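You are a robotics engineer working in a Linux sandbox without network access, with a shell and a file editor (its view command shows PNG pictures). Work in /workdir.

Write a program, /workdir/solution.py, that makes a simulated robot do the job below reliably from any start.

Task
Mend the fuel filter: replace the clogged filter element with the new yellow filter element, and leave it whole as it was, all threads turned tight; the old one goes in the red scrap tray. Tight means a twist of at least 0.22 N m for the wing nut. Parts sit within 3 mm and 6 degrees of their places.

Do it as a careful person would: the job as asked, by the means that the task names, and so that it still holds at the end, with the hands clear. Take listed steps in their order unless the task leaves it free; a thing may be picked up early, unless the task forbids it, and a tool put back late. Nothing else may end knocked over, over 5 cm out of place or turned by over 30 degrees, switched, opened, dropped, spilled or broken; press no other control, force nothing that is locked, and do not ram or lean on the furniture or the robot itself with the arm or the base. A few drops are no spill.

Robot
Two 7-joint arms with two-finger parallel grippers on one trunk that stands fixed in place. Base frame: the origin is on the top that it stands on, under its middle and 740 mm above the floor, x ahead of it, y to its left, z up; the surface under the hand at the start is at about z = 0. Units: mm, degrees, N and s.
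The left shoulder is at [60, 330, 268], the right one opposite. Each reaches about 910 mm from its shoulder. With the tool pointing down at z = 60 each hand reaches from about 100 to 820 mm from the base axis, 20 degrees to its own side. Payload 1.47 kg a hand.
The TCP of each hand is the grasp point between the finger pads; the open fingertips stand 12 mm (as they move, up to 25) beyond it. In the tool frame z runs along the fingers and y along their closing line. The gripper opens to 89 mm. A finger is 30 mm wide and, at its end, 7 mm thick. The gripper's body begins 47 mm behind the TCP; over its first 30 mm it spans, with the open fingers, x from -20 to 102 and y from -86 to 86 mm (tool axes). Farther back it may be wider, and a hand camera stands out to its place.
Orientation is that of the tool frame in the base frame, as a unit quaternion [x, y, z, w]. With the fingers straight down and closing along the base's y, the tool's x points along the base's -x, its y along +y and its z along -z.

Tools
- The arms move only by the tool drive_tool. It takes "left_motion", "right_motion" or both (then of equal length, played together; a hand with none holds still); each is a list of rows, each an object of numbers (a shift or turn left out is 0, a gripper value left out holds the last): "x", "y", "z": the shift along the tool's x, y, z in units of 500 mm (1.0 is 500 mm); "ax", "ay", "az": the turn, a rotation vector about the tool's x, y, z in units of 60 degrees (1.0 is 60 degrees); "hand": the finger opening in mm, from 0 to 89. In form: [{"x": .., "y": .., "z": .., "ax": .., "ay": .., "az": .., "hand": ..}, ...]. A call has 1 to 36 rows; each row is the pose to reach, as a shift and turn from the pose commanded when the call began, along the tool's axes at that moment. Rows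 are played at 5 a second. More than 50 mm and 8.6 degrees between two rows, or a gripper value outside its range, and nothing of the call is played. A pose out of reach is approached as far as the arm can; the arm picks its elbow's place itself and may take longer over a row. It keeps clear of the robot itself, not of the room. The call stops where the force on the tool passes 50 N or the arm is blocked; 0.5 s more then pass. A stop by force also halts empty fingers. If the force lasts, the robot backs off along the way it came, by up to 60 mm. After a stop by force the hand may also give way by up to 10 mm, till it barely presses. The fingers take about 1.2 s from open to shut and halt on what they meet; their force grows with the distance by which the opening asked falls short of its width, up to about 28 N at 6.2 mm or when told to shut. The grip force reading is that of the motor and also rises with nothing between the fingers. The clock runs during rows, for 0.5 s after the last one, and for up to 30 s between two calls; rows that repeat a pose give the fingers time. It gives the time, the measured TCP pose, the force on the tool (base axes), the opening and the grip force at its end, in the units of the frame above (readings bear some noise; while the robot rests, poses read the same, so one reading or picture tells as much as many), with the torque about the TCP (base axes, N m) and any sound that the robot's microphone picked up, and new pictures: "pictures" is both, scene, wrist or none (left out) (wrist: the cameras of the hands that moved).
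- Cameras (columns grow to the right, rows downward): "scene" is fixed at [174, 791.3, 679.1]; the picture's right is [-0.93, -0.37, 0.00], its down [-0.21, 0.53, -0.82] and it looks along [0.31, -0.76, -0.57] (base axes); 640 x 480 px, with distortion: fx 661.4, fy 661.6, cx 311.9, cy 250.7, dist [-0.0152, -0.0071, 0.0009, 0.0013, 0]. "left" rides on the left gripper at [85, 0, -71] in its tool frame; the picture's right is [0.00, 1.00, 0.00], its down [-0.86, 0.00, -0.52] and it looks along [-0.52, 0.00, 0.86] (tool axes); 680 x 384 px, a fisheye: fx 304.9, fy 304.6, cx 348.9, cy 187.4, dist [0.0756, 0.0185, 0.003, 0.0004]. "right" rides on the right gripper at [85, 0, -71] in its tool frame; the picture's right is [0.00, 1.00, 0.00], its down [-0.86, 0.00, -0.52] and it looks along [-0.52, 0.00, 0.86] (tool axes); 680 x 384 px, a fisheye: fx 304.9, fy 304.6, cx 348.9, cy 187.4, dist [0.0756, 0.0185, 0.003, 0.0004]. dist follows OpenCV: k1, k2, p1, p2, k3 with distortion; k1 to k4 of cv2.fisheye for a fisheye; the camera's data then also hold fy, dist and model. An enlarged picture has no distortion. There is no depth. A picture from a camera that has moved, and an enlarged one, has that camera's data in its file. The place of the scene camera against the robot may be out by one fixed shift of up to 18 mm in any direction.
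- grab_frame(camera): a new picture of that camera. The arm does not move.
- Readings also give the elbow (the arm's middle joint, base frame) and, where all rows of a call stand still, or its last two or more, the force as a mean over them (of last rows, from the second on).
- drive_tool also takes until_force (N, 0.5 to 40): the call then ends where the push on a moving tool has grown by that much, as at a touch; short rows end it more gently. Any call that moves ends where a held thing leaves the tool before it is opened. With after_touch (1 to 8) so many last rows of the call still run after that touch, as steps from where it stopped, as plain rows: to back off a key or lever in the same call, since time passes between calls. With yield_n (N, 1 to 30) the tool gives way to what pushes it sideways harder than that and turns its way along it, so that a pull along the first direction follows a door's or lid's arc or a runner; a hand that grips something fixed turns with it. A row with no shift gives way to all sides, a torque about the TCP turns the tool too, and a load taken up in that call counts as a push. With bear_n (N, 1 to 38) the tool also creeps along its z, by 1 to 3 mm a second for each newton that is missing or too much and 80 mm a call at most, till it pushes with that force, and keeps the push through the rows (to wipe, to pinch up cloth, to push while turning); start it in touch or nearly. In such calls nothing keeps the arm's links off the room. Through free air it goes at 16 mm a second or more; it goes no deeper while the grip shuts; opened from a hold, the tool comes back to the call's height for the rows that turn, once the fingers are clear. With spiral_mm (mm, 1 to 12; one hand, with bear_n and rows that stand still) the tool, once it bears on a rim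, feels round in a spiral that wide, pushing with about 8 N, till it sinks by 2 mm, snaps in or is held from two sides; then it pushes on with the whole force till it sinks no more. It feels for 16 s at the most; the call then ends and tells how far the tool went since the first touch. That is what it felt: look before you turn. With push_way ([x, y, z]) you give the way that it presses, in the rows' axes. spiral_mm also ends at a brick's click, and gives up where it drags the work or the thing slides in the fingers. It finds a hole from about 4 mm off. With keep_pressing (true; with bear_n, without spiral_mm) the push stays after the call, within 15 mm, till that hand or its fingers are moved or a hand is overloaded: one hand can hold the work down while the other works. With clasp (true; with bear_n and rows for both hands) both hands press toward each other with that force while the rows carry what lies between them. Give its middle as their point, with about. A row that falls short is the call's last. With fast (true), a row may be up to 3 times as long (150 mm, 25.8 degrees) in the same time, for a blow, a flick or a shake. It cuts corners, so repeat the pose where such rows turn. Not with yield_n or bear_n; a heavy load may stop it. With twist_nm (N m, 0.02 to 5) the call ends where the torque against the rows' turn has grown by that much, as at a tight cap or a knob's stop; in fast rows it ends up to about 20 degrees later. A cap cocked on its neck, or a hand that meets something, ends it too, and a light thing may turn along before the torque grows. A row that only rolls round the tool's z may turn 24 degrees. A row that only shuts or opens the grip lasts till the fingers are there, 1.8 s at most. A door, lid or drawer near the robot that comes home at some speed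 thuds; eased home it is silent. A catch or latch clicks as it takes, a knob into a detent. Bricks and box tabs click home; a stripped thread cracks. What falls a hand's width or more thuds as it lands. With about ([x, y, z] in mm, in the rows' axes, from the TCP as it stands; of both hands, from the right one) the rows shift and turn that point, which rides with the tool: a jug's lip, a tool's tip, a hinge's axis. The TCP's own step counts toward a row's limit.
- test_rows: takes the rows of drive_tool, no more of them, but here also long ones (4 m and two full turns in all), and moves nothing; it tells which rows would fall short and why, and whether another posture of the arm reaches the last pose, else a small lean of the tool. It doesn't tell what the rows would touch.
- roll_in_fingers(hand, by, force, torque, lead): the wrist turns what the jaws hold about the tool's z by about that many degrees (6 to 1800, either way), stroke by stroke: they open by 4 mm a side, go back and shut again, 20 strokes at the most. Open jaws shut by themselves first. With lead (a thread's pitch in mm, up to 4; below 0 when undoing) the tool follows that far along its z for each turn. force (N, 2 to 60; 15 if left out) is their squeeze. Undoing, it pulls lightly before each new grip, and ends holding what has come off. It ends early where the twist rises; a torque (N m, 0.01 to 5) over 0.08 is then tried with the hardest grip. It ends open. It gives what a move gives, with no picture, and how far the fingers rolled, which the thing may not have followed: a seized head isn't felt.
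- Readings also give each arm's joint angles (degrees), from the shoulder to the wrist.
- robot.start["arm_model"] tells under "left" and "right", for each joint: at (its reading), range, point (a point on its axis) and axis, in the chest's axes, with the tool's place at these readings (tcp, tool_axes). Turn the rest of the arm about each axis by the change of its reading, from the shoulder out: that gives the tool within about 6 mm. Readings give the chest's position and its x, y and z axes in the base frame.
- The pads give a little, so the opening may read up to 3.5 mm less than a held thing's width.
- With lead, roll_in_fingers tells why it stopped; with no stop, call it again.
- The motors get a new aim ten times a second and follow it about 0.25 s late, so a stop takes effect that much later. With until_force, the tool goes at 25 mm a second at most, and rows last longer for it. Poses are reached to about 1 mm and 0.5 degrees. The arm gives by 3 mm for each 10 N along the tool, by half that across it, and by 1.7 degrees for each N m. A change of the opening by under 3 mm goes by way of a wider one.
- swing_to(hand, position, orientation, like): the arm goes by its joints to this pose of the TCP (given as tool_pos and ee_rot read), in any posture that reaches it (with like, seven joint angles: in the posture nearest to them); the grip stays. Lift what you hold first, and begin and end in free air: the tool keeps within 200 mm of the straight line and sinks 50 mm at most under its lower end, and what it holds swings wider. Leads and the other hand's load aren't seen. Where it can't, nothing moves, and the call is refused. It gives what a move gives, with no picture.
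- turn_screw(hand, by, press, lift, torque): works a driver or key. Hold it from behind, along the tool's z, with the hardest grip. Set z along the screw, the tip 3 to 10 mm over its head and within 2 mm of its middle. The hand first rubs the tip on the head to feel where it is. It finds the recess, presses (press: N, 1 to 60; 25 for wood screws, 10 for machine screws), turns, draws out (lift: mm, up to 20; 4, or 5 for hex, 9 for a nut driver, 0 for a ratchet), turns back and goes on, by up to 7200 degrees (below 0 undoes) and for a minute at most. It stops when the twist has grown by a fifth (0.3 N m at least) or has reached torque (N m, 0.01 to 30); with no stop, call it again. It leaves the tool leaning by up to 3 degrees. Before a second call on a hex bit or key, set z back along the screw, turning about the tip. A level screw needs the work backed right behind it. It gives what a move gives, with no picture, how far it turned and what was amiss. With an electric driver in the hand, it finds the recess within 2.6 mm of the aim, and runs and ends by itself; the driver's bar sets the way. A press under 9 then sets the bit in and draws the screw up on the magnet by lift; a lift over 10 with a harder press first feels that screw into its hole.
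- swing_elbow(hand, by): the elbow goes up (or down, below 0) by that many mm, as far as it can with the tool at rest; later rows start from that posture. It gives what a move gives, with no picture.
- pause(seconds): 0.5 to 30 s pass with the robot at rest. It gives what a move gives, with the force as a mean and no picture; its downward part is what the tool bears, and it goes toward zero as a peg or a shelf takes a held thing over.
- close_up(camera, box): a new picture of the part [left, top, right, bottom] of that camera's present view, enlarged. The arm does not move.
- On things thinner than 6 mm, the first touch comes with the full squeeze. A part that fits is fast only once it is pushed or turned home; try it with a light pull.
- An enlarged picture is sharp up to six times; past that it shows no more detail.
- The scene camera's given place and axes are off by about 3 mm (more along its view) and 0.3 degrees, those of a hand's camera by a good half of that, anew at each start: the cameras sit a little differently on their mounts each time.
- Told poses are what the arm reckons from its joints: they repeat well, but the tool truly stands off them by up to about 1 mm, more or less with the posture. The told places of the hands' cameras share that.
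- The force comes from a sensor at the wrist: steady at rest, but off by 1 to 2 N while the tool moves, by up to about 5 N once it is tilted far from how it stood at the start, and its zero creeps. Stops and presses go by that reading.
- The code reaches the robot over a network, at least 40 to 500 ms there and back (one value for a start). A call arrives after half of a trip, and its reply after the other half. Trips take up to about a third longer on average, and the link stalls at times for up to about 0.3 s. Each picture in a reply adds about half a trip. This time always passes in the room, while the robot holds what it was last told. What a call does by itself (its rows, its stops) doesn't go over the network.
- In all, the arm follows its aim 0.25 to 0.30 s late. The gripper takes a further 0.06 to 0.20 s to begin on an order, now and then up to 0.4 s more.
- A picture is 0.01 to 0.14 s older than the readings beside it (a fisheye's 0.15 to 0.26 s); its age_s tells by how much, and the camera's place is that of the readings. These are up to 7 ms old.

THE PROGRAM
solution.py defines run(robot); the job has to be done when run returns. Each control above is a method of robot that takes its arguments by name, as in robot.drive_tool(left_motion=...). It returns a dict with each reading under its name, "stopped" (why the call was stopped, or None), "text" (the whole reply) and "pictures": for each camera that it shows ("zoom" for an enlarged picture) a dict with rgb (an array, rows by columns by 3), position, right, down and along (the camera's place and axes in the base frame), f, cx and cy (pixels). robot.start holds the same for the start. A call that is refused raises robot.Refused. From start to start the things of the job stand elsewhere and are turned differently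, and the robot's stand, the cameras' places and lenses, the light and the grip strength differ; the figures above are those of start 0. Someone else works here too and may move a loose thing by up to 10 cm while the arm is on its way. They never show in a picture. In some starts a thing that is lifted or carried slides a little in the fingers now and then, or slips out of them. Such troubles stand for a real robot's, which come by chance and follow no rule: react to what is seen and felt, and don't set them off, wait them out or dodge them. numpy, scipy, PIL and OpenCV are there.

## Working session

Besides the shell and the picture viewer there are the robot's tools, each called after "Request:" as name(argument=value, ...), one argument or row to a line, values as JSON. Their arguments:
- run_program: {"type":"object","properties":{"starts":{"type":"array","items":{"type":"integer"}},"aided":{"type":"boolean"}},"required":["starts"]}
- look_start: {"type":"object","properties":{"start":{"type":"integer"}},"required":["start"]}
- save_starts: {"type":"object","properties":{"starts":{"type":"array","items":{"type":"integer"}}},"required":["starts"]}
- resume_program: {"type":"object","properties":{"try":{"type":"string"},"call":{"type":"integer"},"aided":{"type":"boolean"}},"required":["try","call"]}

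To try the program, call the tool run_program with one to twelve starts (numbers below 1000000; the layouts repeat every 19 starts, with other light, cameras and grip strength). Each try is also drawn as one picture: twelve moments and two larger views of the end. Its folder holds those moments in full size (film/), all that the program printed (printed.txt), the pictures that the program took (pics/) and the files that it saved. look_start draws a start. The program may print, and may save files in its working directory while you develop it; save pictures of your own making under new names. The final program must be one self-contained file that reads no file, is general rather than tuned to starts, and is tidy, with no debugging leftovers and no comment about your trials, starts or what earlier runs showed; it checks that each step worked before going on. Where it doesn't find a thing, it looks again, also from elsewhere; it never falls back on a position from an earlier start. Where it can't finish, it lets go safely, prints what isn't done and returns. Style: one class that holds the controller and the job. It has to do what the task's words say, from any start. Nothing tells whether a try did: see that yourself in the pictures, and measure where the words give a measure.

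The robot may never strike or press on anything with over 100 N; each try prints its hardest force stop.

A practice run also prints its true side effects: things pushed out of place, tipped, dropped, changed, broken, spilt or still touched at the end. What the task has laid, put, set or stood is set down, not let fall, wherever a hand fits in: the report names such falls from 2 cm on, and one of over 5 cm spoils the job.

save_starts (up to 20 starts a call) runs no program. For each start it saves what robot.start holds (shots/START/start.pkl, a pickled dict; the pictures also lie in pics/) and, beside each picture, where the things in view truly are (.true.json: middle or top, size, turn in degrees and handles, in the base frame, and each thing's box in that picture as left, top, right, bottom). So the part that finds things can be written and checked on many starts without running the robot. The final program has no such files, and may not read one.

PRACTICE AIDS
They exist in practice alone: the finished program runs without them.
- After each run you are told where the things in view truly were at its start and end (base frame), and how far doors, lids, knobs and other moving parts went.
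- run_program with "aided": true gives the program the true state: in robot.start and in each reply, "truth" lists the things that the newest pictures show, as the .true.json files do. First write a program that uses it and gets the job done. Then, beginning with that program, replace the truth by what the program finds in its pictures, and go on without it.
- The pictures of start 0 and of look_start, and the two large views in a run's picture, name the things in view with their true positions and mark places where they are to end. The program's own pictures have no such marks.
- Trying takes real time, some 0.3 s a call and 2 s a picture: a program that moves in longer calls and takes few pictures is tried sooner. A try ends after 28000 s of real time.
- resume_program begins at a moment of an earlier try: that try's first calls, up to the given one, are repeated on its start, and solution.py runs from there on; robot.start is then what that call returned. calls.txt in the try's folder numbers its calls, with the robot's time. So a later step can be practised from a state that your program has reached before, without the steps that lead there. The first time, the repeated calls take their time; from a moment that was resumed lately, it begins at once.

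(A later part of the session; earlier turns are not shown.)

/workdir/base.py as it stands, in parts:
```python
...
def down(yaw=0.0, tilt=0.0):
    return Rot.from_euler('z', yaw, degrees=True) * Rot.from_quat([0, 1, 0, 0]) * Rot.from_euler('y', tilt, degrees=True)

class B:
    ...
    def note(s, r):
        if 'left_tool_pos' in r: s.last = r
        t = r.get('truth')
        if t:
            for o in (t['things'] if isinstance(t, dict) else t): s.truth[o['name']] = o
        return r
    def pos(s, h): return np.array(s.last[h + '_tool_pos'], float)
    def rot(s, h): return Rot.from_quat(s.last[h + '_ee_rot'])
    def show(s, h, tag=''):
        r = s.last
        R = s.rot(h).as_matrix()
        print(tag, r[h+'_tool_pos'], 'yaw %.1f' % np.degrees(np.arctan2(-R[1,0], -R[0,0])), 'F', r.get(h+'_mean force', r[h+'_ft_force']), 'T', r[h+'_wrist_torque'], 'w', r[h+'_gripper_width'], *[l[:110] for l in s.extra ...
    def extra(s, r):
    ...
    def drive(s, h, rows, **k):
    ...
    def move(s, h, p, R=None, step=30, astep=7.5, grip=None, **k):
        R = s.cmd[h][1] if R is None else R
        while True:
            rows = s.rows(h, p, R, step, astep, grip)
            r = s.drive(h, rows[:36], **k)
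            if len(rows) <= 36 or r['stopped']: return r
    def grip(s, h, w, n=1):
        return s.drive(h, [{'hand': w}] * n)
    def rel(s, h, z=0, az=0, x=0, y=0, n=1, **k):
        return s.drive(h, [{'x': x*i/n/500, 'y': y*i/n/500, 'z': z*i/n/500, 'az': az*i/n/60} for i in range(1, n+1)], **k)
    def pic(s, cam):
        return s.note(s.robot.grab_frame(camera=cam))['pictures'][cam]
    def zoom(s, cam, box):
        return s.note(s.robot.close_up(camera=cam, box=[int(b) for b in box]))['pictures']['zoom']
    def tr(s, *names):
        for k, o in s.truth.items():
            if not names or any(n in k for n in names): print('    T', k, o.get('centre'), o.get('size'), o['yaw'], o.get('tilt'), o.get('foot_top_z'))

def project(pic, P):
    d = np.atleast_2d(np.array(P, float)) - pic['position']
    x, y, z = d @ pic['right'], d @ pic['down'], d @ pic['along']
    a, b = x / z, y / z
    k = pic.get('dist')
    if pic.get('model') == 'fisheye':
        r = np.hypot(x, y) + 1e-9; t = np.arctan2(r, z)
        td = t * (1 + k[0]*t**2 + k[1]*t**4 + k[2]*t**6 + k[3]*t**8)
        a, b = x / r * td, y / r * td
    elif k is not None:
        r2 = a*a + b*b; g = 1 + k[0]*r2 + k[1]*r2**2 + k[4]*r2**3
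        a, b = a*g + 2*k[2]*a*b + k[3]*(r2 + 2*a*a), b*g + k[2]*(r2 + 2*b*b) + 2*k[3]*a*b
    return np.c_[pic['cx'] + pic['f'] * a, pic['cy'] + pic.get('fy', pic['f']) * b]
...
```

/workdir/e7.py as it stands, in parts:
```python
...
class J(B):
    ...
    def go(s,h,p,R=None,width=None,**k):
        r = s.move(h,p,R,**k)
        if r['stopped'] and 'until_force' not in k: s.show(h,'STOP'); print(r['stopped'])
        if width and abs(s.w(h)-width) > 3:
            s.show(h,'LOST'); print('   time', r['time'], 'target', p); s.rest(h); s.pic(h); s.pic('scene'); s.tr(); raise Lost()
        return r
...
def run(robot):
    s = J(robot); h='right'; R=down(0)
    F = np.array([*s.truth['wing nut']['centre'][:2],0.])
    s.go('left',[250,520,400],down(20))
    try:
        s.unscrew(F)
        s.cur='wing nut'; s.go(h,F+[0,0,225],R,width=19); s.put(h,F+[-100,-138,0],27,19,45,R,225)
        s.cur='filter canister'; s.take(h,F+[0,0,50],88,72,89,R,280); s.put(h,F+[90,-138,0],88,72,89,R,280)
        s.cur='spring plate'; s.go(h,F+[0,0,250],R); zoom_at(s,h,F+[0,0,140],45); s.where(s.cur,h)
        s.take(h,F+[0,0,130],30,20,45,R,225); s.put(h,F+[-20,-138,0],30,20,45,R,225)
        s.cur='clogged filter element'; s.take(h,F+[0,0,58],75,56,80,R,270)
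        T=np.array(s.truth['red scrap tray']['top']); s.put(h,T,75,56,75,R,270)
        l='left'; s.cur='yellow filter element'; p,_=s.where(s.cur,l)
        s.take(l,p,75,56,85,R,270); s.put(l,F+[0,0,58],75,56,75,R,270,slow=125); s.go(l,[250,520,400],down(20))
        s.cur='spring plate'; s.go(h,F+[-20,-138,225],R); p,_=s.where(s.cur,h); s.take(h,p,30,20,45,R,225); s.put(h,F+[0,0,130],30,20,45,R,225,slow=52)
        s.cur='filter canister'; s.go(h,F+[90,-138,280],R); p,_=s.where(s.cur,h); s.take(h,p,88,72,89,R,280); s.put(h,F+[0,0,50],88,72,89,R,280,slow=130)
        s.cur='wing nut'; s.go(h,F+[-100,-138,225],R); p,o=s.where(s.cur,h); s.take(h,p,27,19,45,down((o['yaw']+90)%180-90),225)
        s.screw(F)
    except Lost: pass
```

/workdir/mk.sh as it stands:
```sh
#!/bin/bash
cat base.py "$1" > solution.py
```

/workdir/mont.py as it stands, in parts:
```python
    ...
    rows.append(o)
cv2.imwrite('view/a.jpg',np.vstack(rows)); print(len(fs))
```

```bash
cd /workdir; head -c 5000 runs/009*/printed.txt | cut -c1-130
```

```text
strokes 12
 [304.7, 80.1, 202.5] yaw -0.2 F [0.6, -0.36, -0.03] T [0.04, 0.11, -0.02] w 18.7
    T wing nut [206.0, -59.0, 210.0] [50.0, 19.0, 22.0] 1.0 0 [199.0, 221.0]
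put [205.6, -58.5, 26.7] yaw 0.3 F [0.43, -0.53, 0.59] T [0.05, 0.06, -0.01] w 18.7
    T wing nut [206.0, -59.0, 11.0] [50.0, 19.0, 22.0] 1.0 0 [0.0, 22.0]
at [305.1, 79.5, 137.7] yaw -0.1 F [0.5, -0.4, 0.3] T [0.06, 0.09, -0.01] w 88.4
shut [305.2, 79.5, 137.8] yaw -0.1 F [0.82, -0.5, 0.75] T [0.0, 0.08, 0.01] w 72.1
up6 [304.7, 80.2, 142.6] yaw -0.1 F [0.63, -0.36, -3.3] T [0.06, 0.09, -0.01] w 72.1
up [304.8, 79.8, 279.8] yaw -0.1 F [0.64, -0.39, -3.37] T [0.07, 0.08, -0.02] w 72.1
    T filter canister [395.0, -59.0, 250.0] [72.0, 72.0, 116.0] -90.0 0 [192.0, 308.0]
put [394.6, -58.0, 87.9] yaw -0.1 F [0.27, -0.53, -2.65] T [0.05, 0.11, -0.01] w 72.1
    T filter canister [395.0, -58.0, 58.0] [72.0, 72.0, 116.0] -90.0 0 [0.0, 116.0]
    T spring plate [305.0, 80.0, 139.0] [42.0, 42.0, 17.0] -90.0 0 [130.0, 147.0]
at [305.2, 79.6, 159.6] yaw 0.2 F [0.6, -0.3, -0.1] T [0.05, 0.1, -0.01] w 44.5
shut [305.5, 79.6, 159.9] yaw 0.2 F [0.46, -0.32, 0.17] T [0.03, 0.06, -0.01] w 20.1
up6 [305.1, 80.3, 166.4] yaw 0.2 F [0.55, -0.32, -0.36] T [0.07, 0.07, -0.02] w 20.1
up [305.1, 80.2, 225.1] yaw 0.2 F [0.57, -0.34, -0.25] T [0.04, 0.13, -0.01] w 20.1
    T spring plate [284.0, -58.0, 203.0] [42.0, 42.0, 17.0] -90.0 0 [195.0, 212.0]
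put [285.2, -58.2, 29.7] yaw -0.2 F [0.41, -0.47, 0.46] T [0.08, 0.09, -0.01] w 20.1
    T spring plate [285.0, -58.0, 9.0] [42.0, 42.0, 17.0] -90.0 0 [0.0, 17.0]
at [304.2, 79.9, 132.5] yaw 0.3 F [0.6, -0.3, 0.1] T [0.07, 0.09, -0.01] w 79.9
shut [304.3, 80.0, 133.0] yaw 0.3 F [0.55, -0.37, 0.4] T [0.04, 0.08, -0.01] w 56.1
up6 [304.5, 79.9, 139.1] yaw 0.3 F [0.46, -0.42, -0.86] T [0.09, 0.09, -0.02] w 56.1
up [304.5, 80.0, 270.1] yaw 0.3 F [0.53, -0.37, -0.79] T [0.08, 0.06, -0.02] w 56.1
    T clogged filter element [305.0, -205.0, 231.0] [56.0, 56.0, 72.0] -90.0 0 [194.0, 267.0]
put [305.2, -204.4, 79.1] yaw -0.2 F [0.63, -0.36, 0.24] T [0.05, 0.03, -0.01] w 56.1
    T clogged filter element [306.0, -204.0, 40.0] [56.0, 56.0, 72.0] -90.0 0 [4.0, 76.0]
    T yellow filter element [299.0, 242.0, 36.0] [56.0, 56.0, 72.0] 143.0 0 [0.0, 72.0]
at [299.3, 242.6, 74.9] yaw -0.0 F [0.2, 0.4, 0.6] T [-0.06, 0.03, 0.0] w 84.7
shut [299.1, 242.6, 75.0] yaw -0.0 F [0.05, -0.03, 0.75] T [0.01, 0.04, 0.0] w 55.8
up6 [299.0, 241.7, 80.5] yaw -0.0 F [0.39, 0.1, -0.38] T [0.0, 0.07, 0.0] w 55.8
up [298.6, 242.7, 269.8] yaw 0.1 F [0.08, 0.21, -0.22] T [-0.03, 0.01, 0.0] w 55.8
    T yellow filter element [304.0, 79.0, 231.0] [56.0, 56.0, 72.0] 143.0 0 [195.0, 267.0]
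put [305.1, 80.6, 133.2] yaw -0.0 F [0.12, 0.52, 1.09] T [0.01, 0.06, 0.0] w 55.8
    T yellow filter element [305.0, 79.0, 94.0] [56.0, 56.0, 72.0] 143.0 0 [58.0, 130.0]
    T spring plate [285.0, -58.0, 9.0] [42.0, 42.0, 17.0] -90.0 0 [0.0, 17.0]
at [285.3, -58.5, 29.7] yaw 0.3 F [0.3, -0.4, 0.3] T [0.06, 0.05, -0.01] w 45.2
shut [285.4, -58.4, 30.0] yaw -0.2 F [0.57, -0.42, 0.67] T [0.09, 0.11, -0.01] w 20.1
up6 [284.7, -57.7, 35.8] yaw -0.2 F [0.58, -0.43, -0.15] T [0.09, 0.1, -0.01] w 20.1
up [284.4, -58.7, 224.8] yaw -0.2 F [0.47, -0.38, -0.25] T [0.05, 0.04, -0.01] w 20.1
    T spring plate [304.0, 80.0, 203.0] [42.0, 42.0, 17.0] -91.0 0 [195.0, 212.0]
put [305.4, 80.2, 159.8] yaw -0.2 F [0.41, -0.64, 0.54] T [0.04, 0.08, -0.01] w 20.1
    T spring plate [304.0, 80.0, 139.0] [42.0, 42.0, 17.0] -90.0 0 [130.0, 147.0]
    T filter canister [395.0, -58.0, 58.0] [72.0, 72.0, 116.0] -90.0 0 [0.0, 116.0]
at [394.4, -58.2, 87.1] yaw 0.2 F [0.6, -0.5, 0.4] T [0.08, 0.07, -0.01] w 88.7
shut [394.6, -58.1, 87.4] yaw -0.2 F [0.59, -0.24, 0.62] T [0.15, 0.03, -0.02] w 72.1
up6 [395.2, -58.0, 93.6] yaw -0.2 F [0.56, -0.67, -3.25] T [0.1, 0.08, 0.0] w 72.1
up [395.2, -57.4, 279.5] yaw -0.2 F [0.57, -0.71, -3.34] T [0.1, 0.09, -0.01] w 72.1
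    T filter canister [306.0, 80.0, 251.0] [72.0, 72.0, 116.0] -90.0 0 [193.0, 309.0]
put [305.5, 79.9, 137.5] yaw -0.2 F [0.61, -0.69, -2.58] T [0.06, 0.14, 0.0] w 72.1
    T filter canister [306.0, 80.0, 108.0] [72.0, 72.0, 116.0] -90.0 0 [50.0, 166.0]
    T wing nut [206.0, -59.0, 11.0] [50.0, 19.0, 22.0] 1.0 0 [0.0, 22.0]
at [205.7, -59.4, 27.0] yaw 1.0 F [0.4, -1.1, -0.3] T [0.16, 0.05, 0.0] w 45.2
shut [205.9, -59.3, 27.1] yaw 1.0 F [0.48, -0.98, 0.11] T [0.16, 0.03, 0.0] w 18.7
up6 [206.0, -59.2, 33.2] yaw 1.0 F [0.53, -0.73, -0.28] T [0.11, 0.05, 0.0] w 18.7
up [206.1, -59.4, 225.1] yaw 1.0 F [0.57, -0.74, -0.4] T [0.11, 0.08, -0.01] w 18.7
nut touch [305.5, 80.0, 201.0] yaw 0.1 F [1.16, -0.53, -1.18] T [0.14, 0.05, 0.0] w 18.7
    T wing nut [305.0, 80.0, 185.0] [50.0, 19.0, 22.0] 0.0 0 [174.0, 196.0]
turned [304.9, 79.9, 200.2] yaw -179.9 F [0.35, -0.41, 0.16] T [0.08, 0.05, -0.04] w 18.7
    T wing nut [305.0, 80.0, 184.0] [50.0, 19.0, 22.0] -180.0 0 [173.0, 195.0]
pull [304.9, 79.9, 200.3] yaw -179.9 F [1.31, 0.97, -4.73] T [0.15,
```

```bash
cd /workdir; cat > e8.py <<'EOF'
class Lost(Exception): pass
LOG=[]
class J(B):
    def w(s,h): return s.last[h+'_gripper_width']
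    def keep(s,tag,p,h):
        LOG.append(dict(tag=tag,pic=p,truth=dict(s.truth),hand=h,pos=s.pos(h),rot=s.rot(h).as_quat()))
    def look(s,tag,h,P=None,half=50):
        p=s.pic(h); s.keep(tag,p,h)
        if P is not None:
            u = project(p, P)[0]; k = half * p['f'] / np.linalg.norm(np.array(P) - p['position']); H, W = p['rgb'].shape[:2]
            s.keep(tag+'_z', s.zoom(h, [max(0,u[0]-k), max(0,u[1]-k), min(W,u[0]+k), min(H,u[1]+k)]), h)
    def where(s, name, h):
        s.truth.pop(name, None); s.look('where',h)
        if name not in s.truth: s.pic('scene')
        o = s.truth[name]
        return np.array([*o['centre'][:2], o['foot_top_z'][0]]), o
    def go(s,h,p,R=None,width=None,step=40,**k):
        r = s.move(h,p,R,step=step,**k)
        if r['stopped'] and 'until_force' not in k: s.show(h,'STOP'); print(r['stopped'][:200])
        if width and abs(s.w(h)-width) > 3:
            s.show(h,'LOST '+s.cur); print('   time', r['time'], 'gripped at', s.t0, 'target', p); s.note(s.robot.pause(seconds=2)); s.where(s.cur,h); s.tr(s.cur); raise Lost()
        return r
    def take(s,h,up,width,opening,R,top,hgt):
        o=s.truth.get(s.cur); p=np.array([*o['centre'][:2],o['foot_top_z'][0]]) if o else s.F+[0,0,120]
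        for k in range(3):
            s.go(h,[p[0],p[1],max(top,s.pos(h)[2])],R,grip=opening)
            s.go(h,[p[0],p[1],p[2]+hgt+75],R)
            q,o=s.where(s.cur,h)
            if o['tilt']>10: s.tr(s.cur); print('TILTED'); raise SystemError
            if np.linalg.norm((q-p)[:2])<3: p=q; break
            print('MOVED',s.cur,p,q); p=q
        s.look('hover '+s.cur,h,p+[0,0,hgt],max(40,width*0.75))
        s.go(h,[p[0],p[1],p[2]+up],R,step=20)
        s.grip(h,0); s.t0=s.last['time']
        s.go(h,[p[0],p[1],top],R,step=20,width=width)
    def put(s,h,p,up,width,opening,R,top,hgt,slow=12):
        s.go(h,[p[0],p[1],top],R,width=width)
        s.look('held '+s.cur,h,s.pos(h)+[0,0,hgt-up-8],max(30,width*0.7)); o=s.truth[s.cur]
        d=np.array([*o['centre'][:2],o['foot_top_z'][0]])-s.pos(h)+[0,0,up]
        if np.abs(d).max()>1.6 or o['tilt']>0: print('SLID',s.cur,d.round(1),o['tilt'])
        p=p-d
        s.go(h,[p[0],p[1],p[2]+up+slow],R,width=width)
        s.go(h,[p[0],p[1],p[2]+up-6],R,step=5,until_force=4,width=width)
        e=s.pos(h)[2]-p[2]-up
        if abs(e)>1.5: print('PUT OFF',s.cur,round(e,1)); s.where(s.cur,h); s.tr(s.cur)
        s.grip(h,opening); s.go(h,[p[0],p[1],top],R)
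    def carry(s,name,h,dst,up,width,opening,top,hgt,slow=12):
        s.cur=name
        for k in range(3):
            try:
                R=down(0)
                if name=='wing nut': R=down((s.truth[name]['yaw']+90)%180-90)
                s.take(h,up,width,opening,R,top,hgt)
                if dst is not None: s.put(h,dst(),up,width,opening,down(0),top,hgt,slow)
                print('ok',name,s.last['time']); return
            except Lost: s.go(h,[*s.pos(h)[:2],top],grip=opening)
    def unscrew(s,F):
        h='right'
        for y in (0,-180,-90):
            s.go(h,F+[0,0,250],down(y) if y!=-180 else down(-179),grip=66); s.look('stud',h,F+[0,0,178],35)
        s.go(h,F+[0,0,193],down(-90),step=20)
        s.grip(h,0); s.rel(h,az=-90,z=-0.3,n=6)
        for i in range(16):
            rows=[{'hand':64}]+[{'az':3*k/8} for k in range(1,9)]+[{'az':3,'hand':0}]+[{'az':3-3*k/8,'z':-0.625*k/8/500} for k in range(1,9)]
            s.drive(h,rows)
            if s.last['stopped']: s.show(h,'stroke')
            if i<10: continue
            s.drive(h,[{'z':-2/500}]*4)
            if s.last[h+'_mean force'][2] > -2: break
            s.rel(h,z=2)
        s.t0=s.last['time']; print('strokes',i+1,s.t0)
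def run(robot):
    s = J(robot); h='right'; R=down(0)
    s.F = F = np.array([*s.truth['wing nut']['centre'][:2],0.])
    s.go('left',[250,480,400],down(0)); s.look('survey','left')
    s.go(h,[220,-50,350],down(0)); s.look('survey',h)
    try:
        s.unscrew(F)
        s.cur='wing nut'; s.go(h,F+[0,0,225],R,width=19); s.put(h,F+[-100,-138,0],27,19,45,R,225,12); s.where(s.cur,h)
        s.carry('filter canister',h,lambda:F+[70,-138,0],88,72,89,280,116)
        s.carry('spring plate',h,lambda:F+[-20,-138,0],30,20,45,225,17)
        s.carry('clogged filter element',h,lambda:np.array(s.truth['red scrap tray']['top']),75,56,80,270,72)
        s.go(h,F+[0,0,250]); s.look('bare',h,F+[0,0,150],50); s.go(h,F+[0,-250,330])
        l='left'; s.carry('yellow filter element',l,lambda:F+[0,0,58],75,56,80,270,72,125); s.go(l,[250,480,400],down(0))
        s.carry('spring plate',h,lambda:F+[0,0,130],30,20,45,225,17,52)
        s.carry('filter canister',h,lambda:F+[0,0,50],88,72,89,280,116,130)
        s.carry('wing nut',h,None,27,19,45,225,12)
        s.go(h,F+[0,0,215],R,width=19); s.look('held wing nut',h,F+[0,0,190],35); s.tr('nut')
    except (Lost,SystemError,KeyError) as e: print('END',repr(e))
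    pickle.dump(LOG,open('log.pkl','wb'))
EOF
./mk.sh e8.py
```

```text
(no output)
```

Request:
run_program(
  starts=[0,2,5,6,8,12,13,14],
  aided=true,
)

```text
start 0: the program ran to its end; ended at 297 s after 146 calls; force stops 0; side effects: filter wing nut is still touched; picture: runs/010_start0/film.png
truly, at the start (base frame, mm): yellow filter element middle [472.0, 209.0, 36.0], turned 177.0 degrees; filter canister middle [305.0, 180.0, 108.0], turned -90.0 degrees; wing nut middle [305.0, 180.0, 177.0], turned -90.0 degrees; red scrap tray top [305.0, -105.0, 4.0], turned -90.0 degrees; scrap tray middle [305.0, -105.0, 18.0], turned -90.0 degrees
truly, at the end (base frame, mm): yellow filter element middle [305.0, 180.0, 94.0], turned 177.0 degrees; spring plate middle [305.0, 180.0, 139.0], turned -90.0 degrees; filter canister middle [305.0, 181.0, 108.0], turned -90.0 degrees; wing nut middle [305.0, 180.0, 198.0], turned -1.0 degrees; clogged filter element middle [305.0, -104.0, 40.0], turned -90.0 degrees; red scrap tray top [305.0, -105.0, 4.0], turned -90.0 degrees; scrap tray middle [305.0, -105.0, 18.0], turned -90.0 degrees; leaflet middle [654.0, 190.0, 133.0], turned -90.0 degrees
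strokes 12 111.1
ok filter canister 146.1
ok spring plate 166.8
ok clogged filter element 190.4
ok yellow filter element 226.4
ok spring plate 253.6
ok filter canister 280.8
ok wing nut 293.5
    T wing nut [305.0, 180.0, 198.0] [50.0, 19.0, 22.0] -1.0 0 [187.0, 209.0]

start 2: the program ran to its end; ended at 114 s after 35 calls; force stops 0; side effects: none; picture: runs/010_start2/film.png
truly, at the start (base frame, mm): yellow filter element middle [186.0, 119.0, 36.0], turned 169.0 degrees; filter canister middle [305.0, 80.0, 108.0], turned -90.0 degrees; wing nut middle [305.0, 80.0, 177.0], turned -90.0 degrees; red scrap tray top [305.0, -205.0, 4.0], turned -90.0 degrees; leaflet middle [548.0, 326.0, 133.0], turned -103.0 degrees; scrap tray middle [305.0, -205.0, 18.0], turned -90.0 degrees
truly, at the end (base frame, mm): yellow filter element middle [186.0, 119.0, 36.0], turned 169.0 degrees; filter canister middle [305.0, 80.0, 108.0], turned -90.0 degrees; wing nut middle [305.0, 80.0, 185.0], turned 2.0 degrees; red scrap tray top [305.0, -205.0, 4.0], turned -90.0 degrees; scrap tray middle [305.0, -205.0, 18.0], turned -90.0 degrees; leaflet middle [548.0, 326.0, 133.0], turned -103.0 degrees
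strokes 12 108.3
STOP [300.6, 75.9, 225.3] yaw 0.2 F [-0.1, 0.5, 0.6] T [-0.01, 0.04, -0.01] w 0.0 stopped in row 2 (right hand): the held thing left the tool; the commanded pose is now the measured one
stopped in row 2 (right hand): the held thing left the tool; the commanded pose is now the measured one
LOST wing nut [300.6, 75.9, 225.3] yaw 0.2 F [-0.1, 0.5, 0.6] T [-0.01, 0.04, -0.01] w 0.0 stopped in row 2 (right hand): the held thing left the tool; the commanded pose is now the measured one
   time 110.5 gripped at 108.3 target [np.float64(205.0), np.float64(-58.0), 225]
    T wing nut [305.0, 80.0, 185.0] [50.0, 19.0, 22.0] 2.0 0 [174.0, 196.0]
END Lost()

start 5: the program ran to its end; ended at 279 s after 146 calls; force stops 0; side effects: filter wing nut is still touched; picture: runs/010_start5/film.png
truly, at the start (base frame, mm): yellow filter element middle [331.0, 266.0, 36.0], turned 171.0 degrees; filter canister middle [305.0, 80.0, 108.0], turned -90.0 degrees; wing nut middle [305.0, 80.0, 177.0], turned -90.0 degrees; red scrap tray top [305.0, -205.0, 4.0], turned -90.0 degrees; leaflet middle [567.0, 226.0, 133.0], turned -93.0 degrees
truly, at the end (base frame, mm): yellow filter element middle [305.0, 79.0, 94.0], turned 171.0 degrees; spring plate middle [305.0, 80.0, 139.0], turned -90.0 degrees; filter canister middle [305.0, 81.0, 108.0], turned -91.0 degrees; wing nut middle [305.0, 80.0, 199.0], turned 0.0 degrees; clogged filter element middle [305.0, -205.0, 40.0], turned -90.0 degrees; red scrap tray top [305.0, -205.0, 4.0], turned -90.0 degrees; leaflet middle [567.0, 226.0, 133.0], turned -93.0 degrees; scrap tray middle [305.0, -205.0, 18.0], turned -90.0 degrees
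strokes 12 107.3
SLID filter canister [-0.8  0.7 -0.3] 1
ok filter canister 139.2
ok spring plate 158.5
ok clogged filter element 179.6
ok yellow filter element 212.6
ok spring plate 238.8
ok filter canister 264.0
ok wing nut 275.6
    T wing nut [305.0, 80.0, 199.0] [50.0, 19.0, 22.0] 0.0 0 [187.0, 210.0]

start 6: the program ran to its end; ended at 258 s after 147 calls; force stops 0; side effects: filter wing nut is still touched; picture: runs/010_start6/film.png
truly, at the start (base frame, mm): yellow filter element middle [387.0, 196.0, 36.0], turned -100.0 degrees; filter canister middle [305.0, 80.0, 108.0], turned -90.0 degrees; wing nut middle [305.0, 80.0, 177.0], turned -90.0 degrees; red scrap tray top [305.0, -205.0, 4.0], turned -90.0 degrees
truly, at the end (base frame, mm): yellow filter element middle [305.0, 79.0, 94.0], turned -107.0 degrees; spring plate middle [305.0, 81.0, 139.0], turned -97.0 degrees; filter canister middle [305.0, 80.0, 108.0], turned -91.0 degrees; wing nut middle [306.0, 79.0, 198.0], turned 0.0 degrees; clogged filter element middle [304.0, -206.0, 40.0], turned -90.0 degrees; red scrap tray top [305.0, -205.0, 4.0], turned -90.0 degrees; scrap tray middle [305.0, -205.0, 18.0], turned -90.0 degrees; leaflet middle [601.0, 266.0, 133.0], turned -98.0 degrees
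strokes 12 104.8
SLID filter canister [ 0.7 -0.1 -2.6] 0
ok filter canister 134.4
SLID spring plate [ 1.  -0.5  0.2] 1
ok spring plate 153.4
ok clogged filter element 172.5
PUT OFF yellow filter element 65.2
    T yellow filter element [305.0, 79.0, 159.0] [56.0, 56.0, 72.0] -101.0 0 [123.0, 195.0]
ok yellow filter element 199.4
ok spring plate 221.6
ok filter canister 245.0
ok wing nut 255.7
    T wing nut [306.0, 79.0, 198.0] [50.0, 19.0, 22.0] 0.0 0 [187.0, 209.0]

start 8: the program ran to its end; ended at 283 s after 176 calls; force stops 0; side effects: filter wing nut is still touched; picture: runs/010_start8/film.png
truly, at the start (base frame, mm): yellow filter element middle [326.0, 238.0, 36.0], turned 16.0 degrees; filter canister middle [305.0, 80.0, 108.0], turned -90.0 degrees; wing nut middle [305.0, 80.0, 177.0], turned -90.0 degrees; red scrap tray top [305.0, -205.0, 4.0], turned -90.0 degrees; scrap tray middle [305.0, -205.0, 18.0], turned -90.0 degrees; leaflet middle [615.0, 68.0, 133.0], turned -89.0 degrees
truly, at the end (base frame, mm): yellow filter element middle [364.0, 222.0, 36.0], turned 15.0 degrees; spring plate middle [305.0, 79.0, 135.0], turned -89.0 degrees; filter canister middle [305.0, 80.0, 108.0], turned -91.0 degrees; wing nut middle [305.0, 80.0, 199.0], turned 1.0 degrees; clogged filter element middle [305.0, -205.0, 40.0], turned -90.0 degrees; red scrap tray top [305.0, -205.0, 4.0], turned -90.0 degrees; leaflet middle [615.0, 68.0, 133.0], turned -89.0 degrees; scrap tray middle [305.0, -205.0, 18.0], turned -90.0 degrees
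hand): the held thing left the tool; the commanded pose is now the measured one
stopped in row 9 (left hand): the held thing left the tool; the commanded pose is now the measured one
LOST yellow filter element [326.7, 237.6, 220.8] yaw 0.1 F [0.2, -0.1, 0.2] T [0.04, 0.02, -0.02] w 0.0 stopped in row 9 (left hand): the held thing left the tool; the commanded pose is now the measured one
   time 180.2 gripped at 177.8 target [np.float64(326.0), np.float64(238.0), 270]
    T yellow filter element [336.0, 233.0, 36.0] [56.0, 56.0, 72.0] 17.0 0 [0.0, 72.0]
STOP [335.8, 233.3, 182.7] yaw 0.1 F [0.4, 0.0, 0.5] T [0.01, 0.01, -0.02] w 0.0 stopped in row 7 (left hand): the held thing left the tool; the commanded pose is now the measured one
stopped in row 7 (left hand): the held thing left the tool; the commanded pose is now the measured one
LOST yellow filter element [335.8, 233.3, 182.7] yaw 0.1 F [0.4, 0.0, 0.5] T [0.01, 0.01, -0.02] w 0.0 stopped in row 7 (left hand): the held thing left the tool; the commanded pose is now the measured one
   time 193.1 gripped at 191.1 target [np.float64(336.0), np.float64(233.0), 270]
    T yellow filter element [336.0, 239.0, 36.0] [56.0, 56.0, 72.0] 16.0 0 [0.0, 72.0]
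STOP [334.9, 239.0, 269.6] yaw -0.2 F [-0.3, -0.7, -0.7] T [0.11, -0.06, -0.02] w 0.0 heard: thud stopped in row 10 (left hand): the held thing left the tool; the commanded pose is now the measured one
stopped in row 10 (left hand): the held thing left the tool; the commanded pose is now the measured one
LOST yellow filter element [334.9, 239.0, 269.6] yaw -0.2 F [-0.3, -0.7, -0.7] T [0.11, -0.06, -0.02] w 0.0 heard: thud stopped in row 10 (left hand): the held thing left the tool; the commanded pose is now the measured one
   time 207.3 gripped at 203.7 target [np.float64(336.0), np.float64(239.0), 270]
    T yellow filter element [364.0, 222.0, 36.0] [56.0, 56.0, 72.0] 15.0 0 [0.0, 72.0]
LOST spring plate [285.4, -58.2, 224.9] yaw -0.0 F [0.1, 0.1, -0.2] T [-0.02, 0.0, 0.0] w 0.0
   time 226.1 gripped at 222.7 target [np.float64(285.0), np.float64(-59.0), 225]
    T spring plate [312.0, -83.0, 9.0] [42.0, 42.0, 17.0] -90.0 0 [0.0, 17.0]
SLID spring plate [-2.9  0.  -4.6] 2
PUT OFF spring plate -3.8
    T spring plate [305.0, 80.0, 136.0] [42.0, 42.0, 17.0] -90.0 2 [126.0, 145.0]
ok spring plate 249.3
SLID filter canister [ 0.3 -0.4 -4. ] 0
ok filter canister 271.0
ok wing nut 280.4
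    T wing nut [305.0, 80.0, 199.0] [50.0, 19.0, 22.0] 1.0 1 [187.0, 210.0]

start 12: the program ran to its end; ended at 117 s after 35 calls; force stops 0; side effects: none; picture: runs/010_start12/film.png
truly, at the start (base frame, mm): yellow filter element middle [288.0, 289.0, 36.0], turned 115.0 degrees; filter canister middle [305.0, 80.0, 108.0], turned -90.0 degrees; wing nut middle [305.0, 80.0, 177.0], turned -90.0 degrees; red scrap tray top [305.0, -205.0, 4.0], turned -90.0 degrees; leaflet middle [534.0, 98.0, 133.0], turned -99.0 degrees; scrap tray middle [305.0, -205.0, 18.0], turned -90.0 degrees
truly, at the end (base frame, mm): yellow filter element middle [288.0, 289.0, 36.0], turned 115.0 degrees; filter canister middle [305.0, 80.0, 108.0], turned -90.0 degrees; wing nut middle [305.0, 80.0, 185.0], turned -11.0 degrees; red scrap tray top [305.0, -205.0, 4.0], turned -90.0 degrees; leaflet middle [534.0, 98.0, 133.0], turned -99.0 degrees; scrap tray middle [305.0, -205.0, 18.0], turned -90.0 degrees
strokes 12 110.9
STOP [303.6, 79.4, 224.9] yaw 0.1 F [0.3, 0.2, 0.5] T [-0.03, 0.04, 0.01] w 0.0 stopped in row 2 (right hand): the held thing left the tool; the commanded pose is now the measured one
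stopped in row 2 (right hand): the held thing left the tool; the commanded pose is now the measured one
LOST wing nut [303.6, 79.4, 224.9] yaw 0.1 F [0.3, 0.2, 0.5] T [-0.03, 0.04, 0.01] w 0.0 stopped in row 2 (right hand): the held thing left the tool; the commanded pose is now the measured one
   time 113.3 gripped at 110.9 target [np.float64(205.0), np.float64(-58.0), 225]
    T wing nut [305.0, 80.0, 185.0] [50.0, 19.0, 22.0] -11.0 0 [174.0, 196.0]
END Lost()

start 13: the program ran to its end; ended at 240 s after 146 calls; force stops 0; side effects: filter wing nut is still touched; picture: runs/010_start13/film.png
truly, at the start (base frame, mm): yellow filter element middle [290.0, 231.0, 36.0], turned -38.0 degrees; filter canister middle [305.0, 30.0, 108.0], turned -90.0 degrees; wing nut middle [305.0, 30.0, 177.0], turned -90.0 degrees; red scrap tray top [305.0, -255.0, 4.0], turned -90.0 degrees; leaflet middle [599.0, 160.0, 133.0], turned -93.0 degrees; scrap tray middle [305.0, -255.0, 18.0], turned -90.0 degrees
truly, at the end (base frame, mm): yellow filter element middle [305.0, 30.0, 94.0], turned -38.0 degrees; spring plate middle [304.0, 30.0, 139.0], turned -91.0 degrees; filter canister middle [305.0, 30.0, 108.0], turned -90.0 degrees; wing nut middle [304.0, 30.0, 198.0], turned 0.0 degrees; clogged filter element middle [306.0, -254.0, 40.0], turned -90.0 degrees; red scrap tray top [305.0, -255.0, 4.0], turned -90.0 degrees; leaflet middle [599.0, 160.0, 133.0], turned -93.0 degrees; scrap tray middle [305.0, -255.0, 18.0], turned -90.0 degrees
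strokes 12 99.5
ok filter canister 124.1
SLID spring plate [0.6 0.2 0. ] 1
ok spring plate 138.6
ok clogged filter element 155.1
ok yellow filter element 186.0
SLID spring plate [ 1.9 -0.2  0.3] 0
ok spring plate 207.2
ok filter canister 229.2
ok wing nut 238.2
    T wing nut [304.0, 30.0, 198.0] [50.0, 19.0, 22.0] 0.0 1 [186.0, 209.0]

start 14: the program ran to its end; ended at 288 s after 147 calls; force stops 0; side effects: filter wing nut is still touched; picture: runs/010_start14/film.png
truly, at the start (base frame, mm): yellow filter element middle [245.0, 202.0, 36.0], turned -141.0 degrees; filter canister middle [305.0, -20.0, 108.0], turned -90.0 degrees; wing nut middle [305.0, -20.0, 177.0], turned -90.0 degrees; red scrap tray top [305.0, -305.0, 4.0], turned -90.0 degrees; leaflet middle [526.0, 183.0, 133.0], turned -78.0 degrees; scrap tray middle [305.0, -305.0, 18.0], turned -90.0 degrees
truly, at the end (base frame, mm): yellow filter element middle [305.0, -21.0, 94.0], turned -141.0 degrees; spring plate middle [305.0, -20.0, 139.0], turned -90.0 degrees; filter canister middle [305.0, -20.0, 108.0], turned -90.0 degrees; wing nut middle [306.0, -20.0, 199.0], turned 0.0 degrees; clogged filter element middle [305.0, -304.0, 40.0], turned -94.0 degrees; red scrap tray top [305.0, -305.0, 4.0], turned -90.0 degrees; leaflet middle [526.0, 183.0, 133.0], turned -78.0 degrees; scrap tray middle [305.0, -305.0, 18.0], turned -90.0 degrees
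strokes 12 109.9
SLID filter canister [ 0.2  0.7 -1. ] 1
ok filter canister 141.9
ok spring plate 161.1
PUT OFF clogged filter element 2.3
    T clogged filter element [306.0, -305.0, 40.0] [56.0, 56.0, 72.0] -94.0 0 [4.0, 76.0]
ok clogged filter element 183.9
ok yellow filter element 218.2
ok spring plate 246.7
ok filter canister 273.4
ok wing nut 284.7
    T wing nut [306.0, -20.0, 199.0] [50.0, 19.0, 22.0] 0.0 0 [188.0, 210.0]
```

```bash
cd /workdir; ls runs; df -h . | tail -1
```

```text
002_start0
003_start3
004_start0
005_start0
006_start0
007_start0
008_start0
009_start4
010_start0
010_start12
010_start13
010_start14
010_start2
010_start5
010_start6
010_start8
/dev/vda        252G  2.0G   80G   3% /
```

```bash
cd /workdir; cat > logv.py <<'EOF'
import sys,pickle,cv2,numpy as np
# logv.py run cols size filter
L=pickle.load(open('runs/'+sys.argv[1]+'/log.pkl','rb')); cols=int(sys.argv[2]); sz=int(sys.argv[3]); f=sys.argv[4]
ims=[]
for i,e in enumerate(L):
    t=e['tag']
    if eval(f):
        im=e['pic']['rgb'][:,:,::-1]; k=sz/im.shape[1]; im=cv2.resize(im,None,fx=k,fy=k,interpolation=cv2.INTER_AREA)
        cv2.putText(im,'%d %s'%(i,t),(5,18),0,0.55,(0,255,255),1); ims.append(im)
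rows=[]
for i in range(0,len(ims),cols):
    r=ims[i:i+cols]; h=max(x.shape[0] for x in r); o=np.zeros((h,sz*cols,3),np.uint8)
    for j,x in enumerate(r): o[:x.shape[0],j*sz:j*sz+x.shape[1]]=x[:,:sz]
    rows.append(o)
cv2.imwrite('view/a.jpg',np.vstack(rows)); print(len(ims))
EOF
python3 logv.py 010_start8 6 320 "t.endswith('_z')"; head -8 runs/010_start8/printed.txt | cut -c1-150; grep -h "finger_force" -r runs/010_start8/printed.txt | head -2
```

```text
21
strokes 12 102.7
ok filter canister 129.2
SLID spring plate [0.4 0.2 0. ] 1
ok spring plate 144.7
ok clogged filter element 161.9
STOP [326.7, 237.6, 220.8] yaw 0.1 F [0.2, -0.1, 0.2] T [0.04, 0.02, -0.02] w 0.0 stopped in row 9 (left hand): the held thing left the tool; the comm
stopped in row 9 (left hand): the held thing left the tool; the commanded pose is now the measured one
LOST yellow filter element [326.7, 237.6, 220.8] yaw 0.1 F [0.2, -0.1, 0.2] T [0.04, 0.02, -0.02] w 0.0 stopped in row 9 (left hand): the held thing l
```

View /workdir/view/a.jpg

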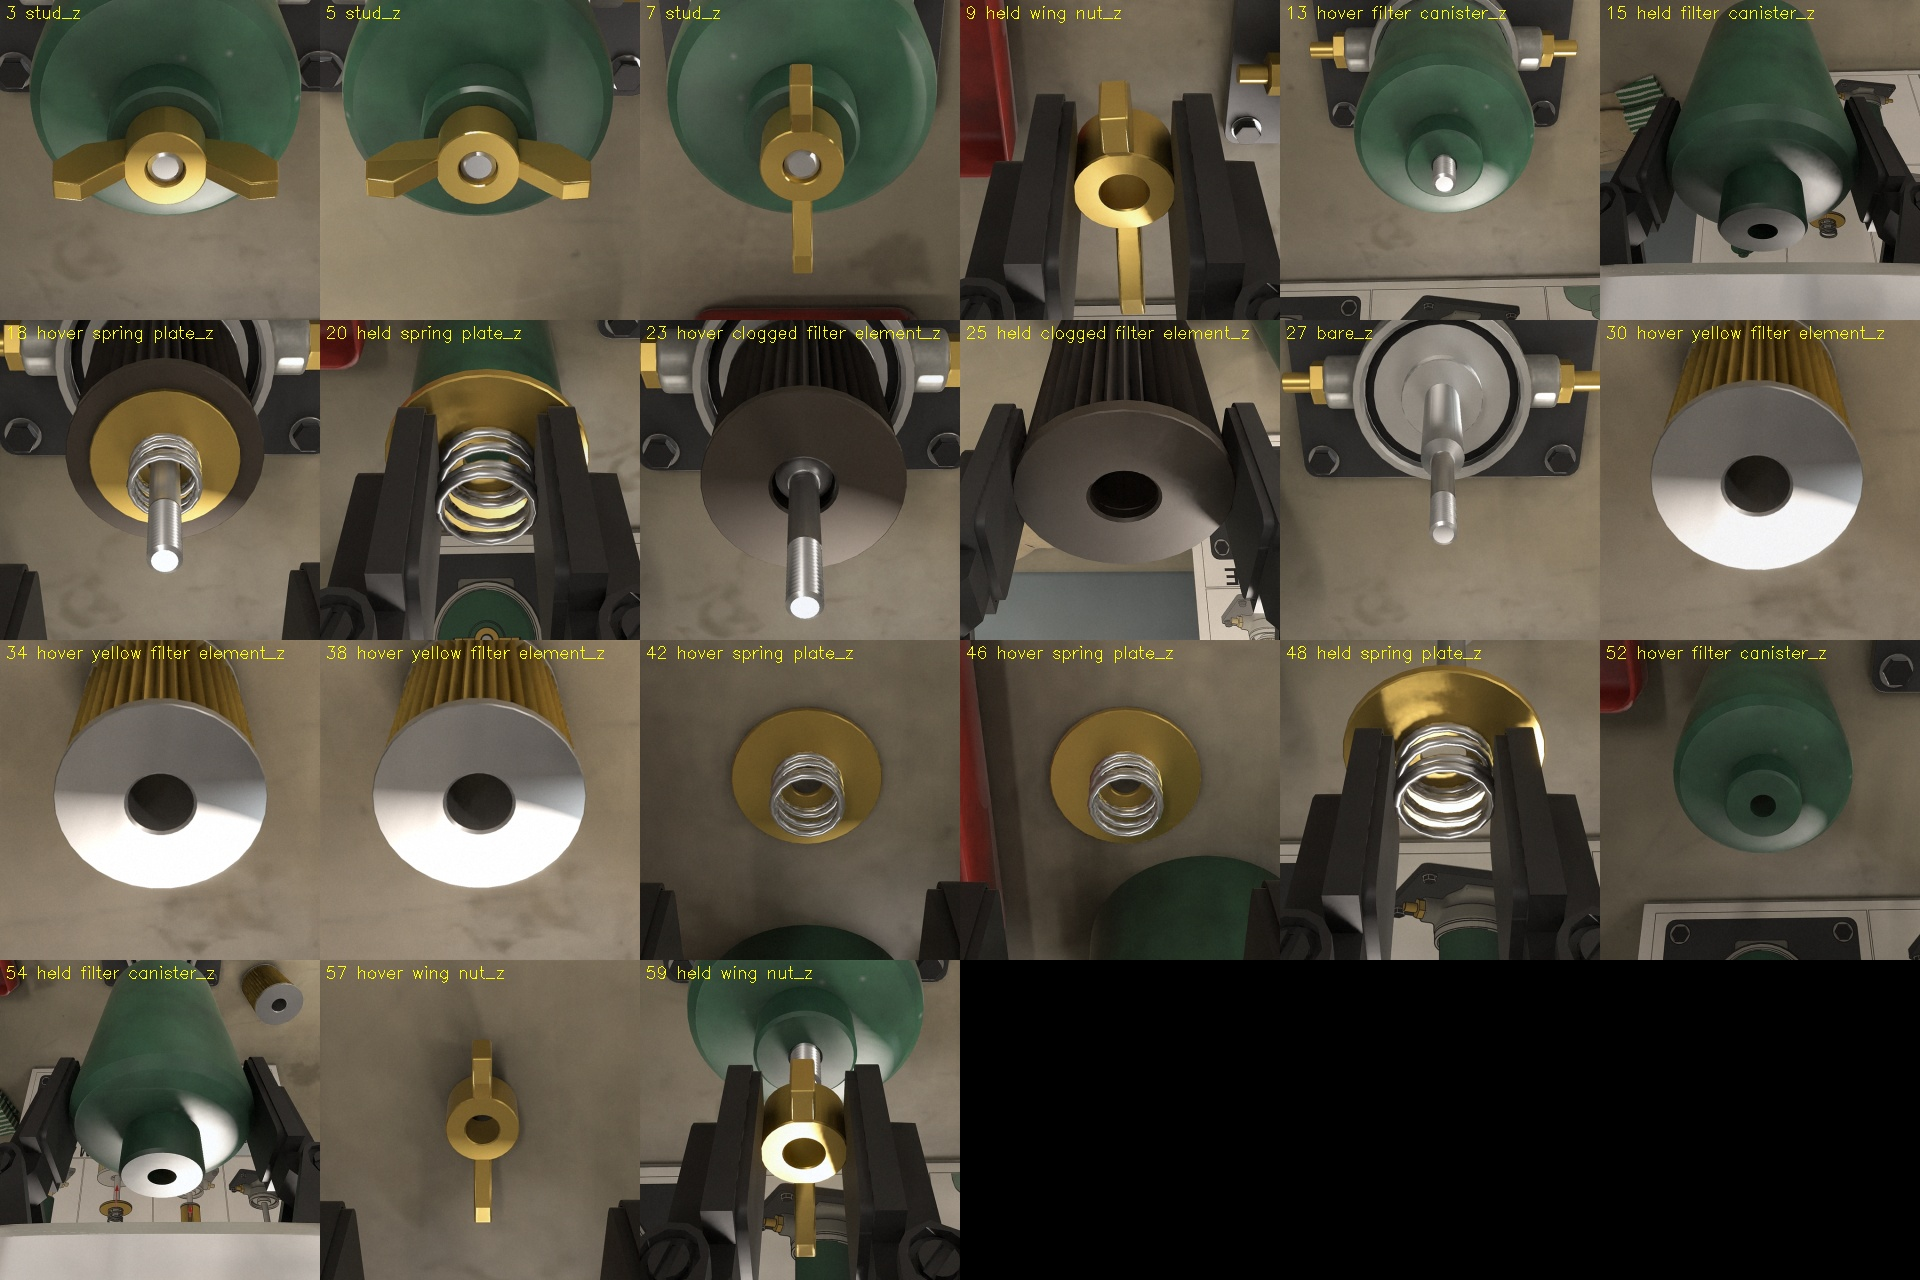

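```bash
cd /workdir; python3 - <<'EOF'
s=open('e8.py').read()
s=s[:s.index('def run(robot)')]+'''
def run(robot):
    s = J(robot); h='left'; R=down(0); s.cur='yellow filter element'
    s.F=np.zeros(3); s.go('right',[300,-300,400],R); out=[]
    p,o=s.where(s.cur,h); home=p.copy()
    for k in range(14):
        up=(75,42)[k%2]
        try:
            s.go(h,[p[0],p[1],150],R,grip=85); q,o=s.where(s.cur,h)
            if o['tilt']>10: out.append('tilted'); break
            if np.linalg.norm(q-p)>3: s.go(h,[q[0],q[1],150],R)
            p=q
            s.go(h,[p[0],p[1],up],R,step=20); s.grip(h,0); s.t0=s.last['time']; gf=s.last[h+'_finger_force']
            s.go(h,[p[0],p[1],up+195],R,step=20,width=56)
            s.go(h,[home[0],home[1]+60,up+195],R,width=56)
            s.go(h,[home[0],home[1],up+30],R,width=56)
            q,o=s.where(s.cur,h); d=q-s.pos(h)+[0,0,up]
            out.append((up,round(float(d[0]),1),round(float(d[2]),1),o['tilt']))
            s.go(h,[home[0],home[1],up-d[2]-4],R,step=5,until_force=4); s.grip(h,85); p=home.copy()
        except Lost:
            out.append((up,'LOST')); s.grip(h,85); o=s.truth[s.cur]; p=np.array([*o['centre'][:2],0.])
    print(gf,out)
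'''
s=s.replace("s.show(h,'STOP'); print(r['stopped'][:200])","pass").replace("s.show(h,'LOST '+s.cur); print('   time', r['time'], 'gripped at', s.t0, 'target', p);","print('lost', round(r['time']-s.t0,1), s.pos(h));")
open('e9.py','w').write(s)
EOF
./mk.sh e9.py
```

```text
(no output)
```

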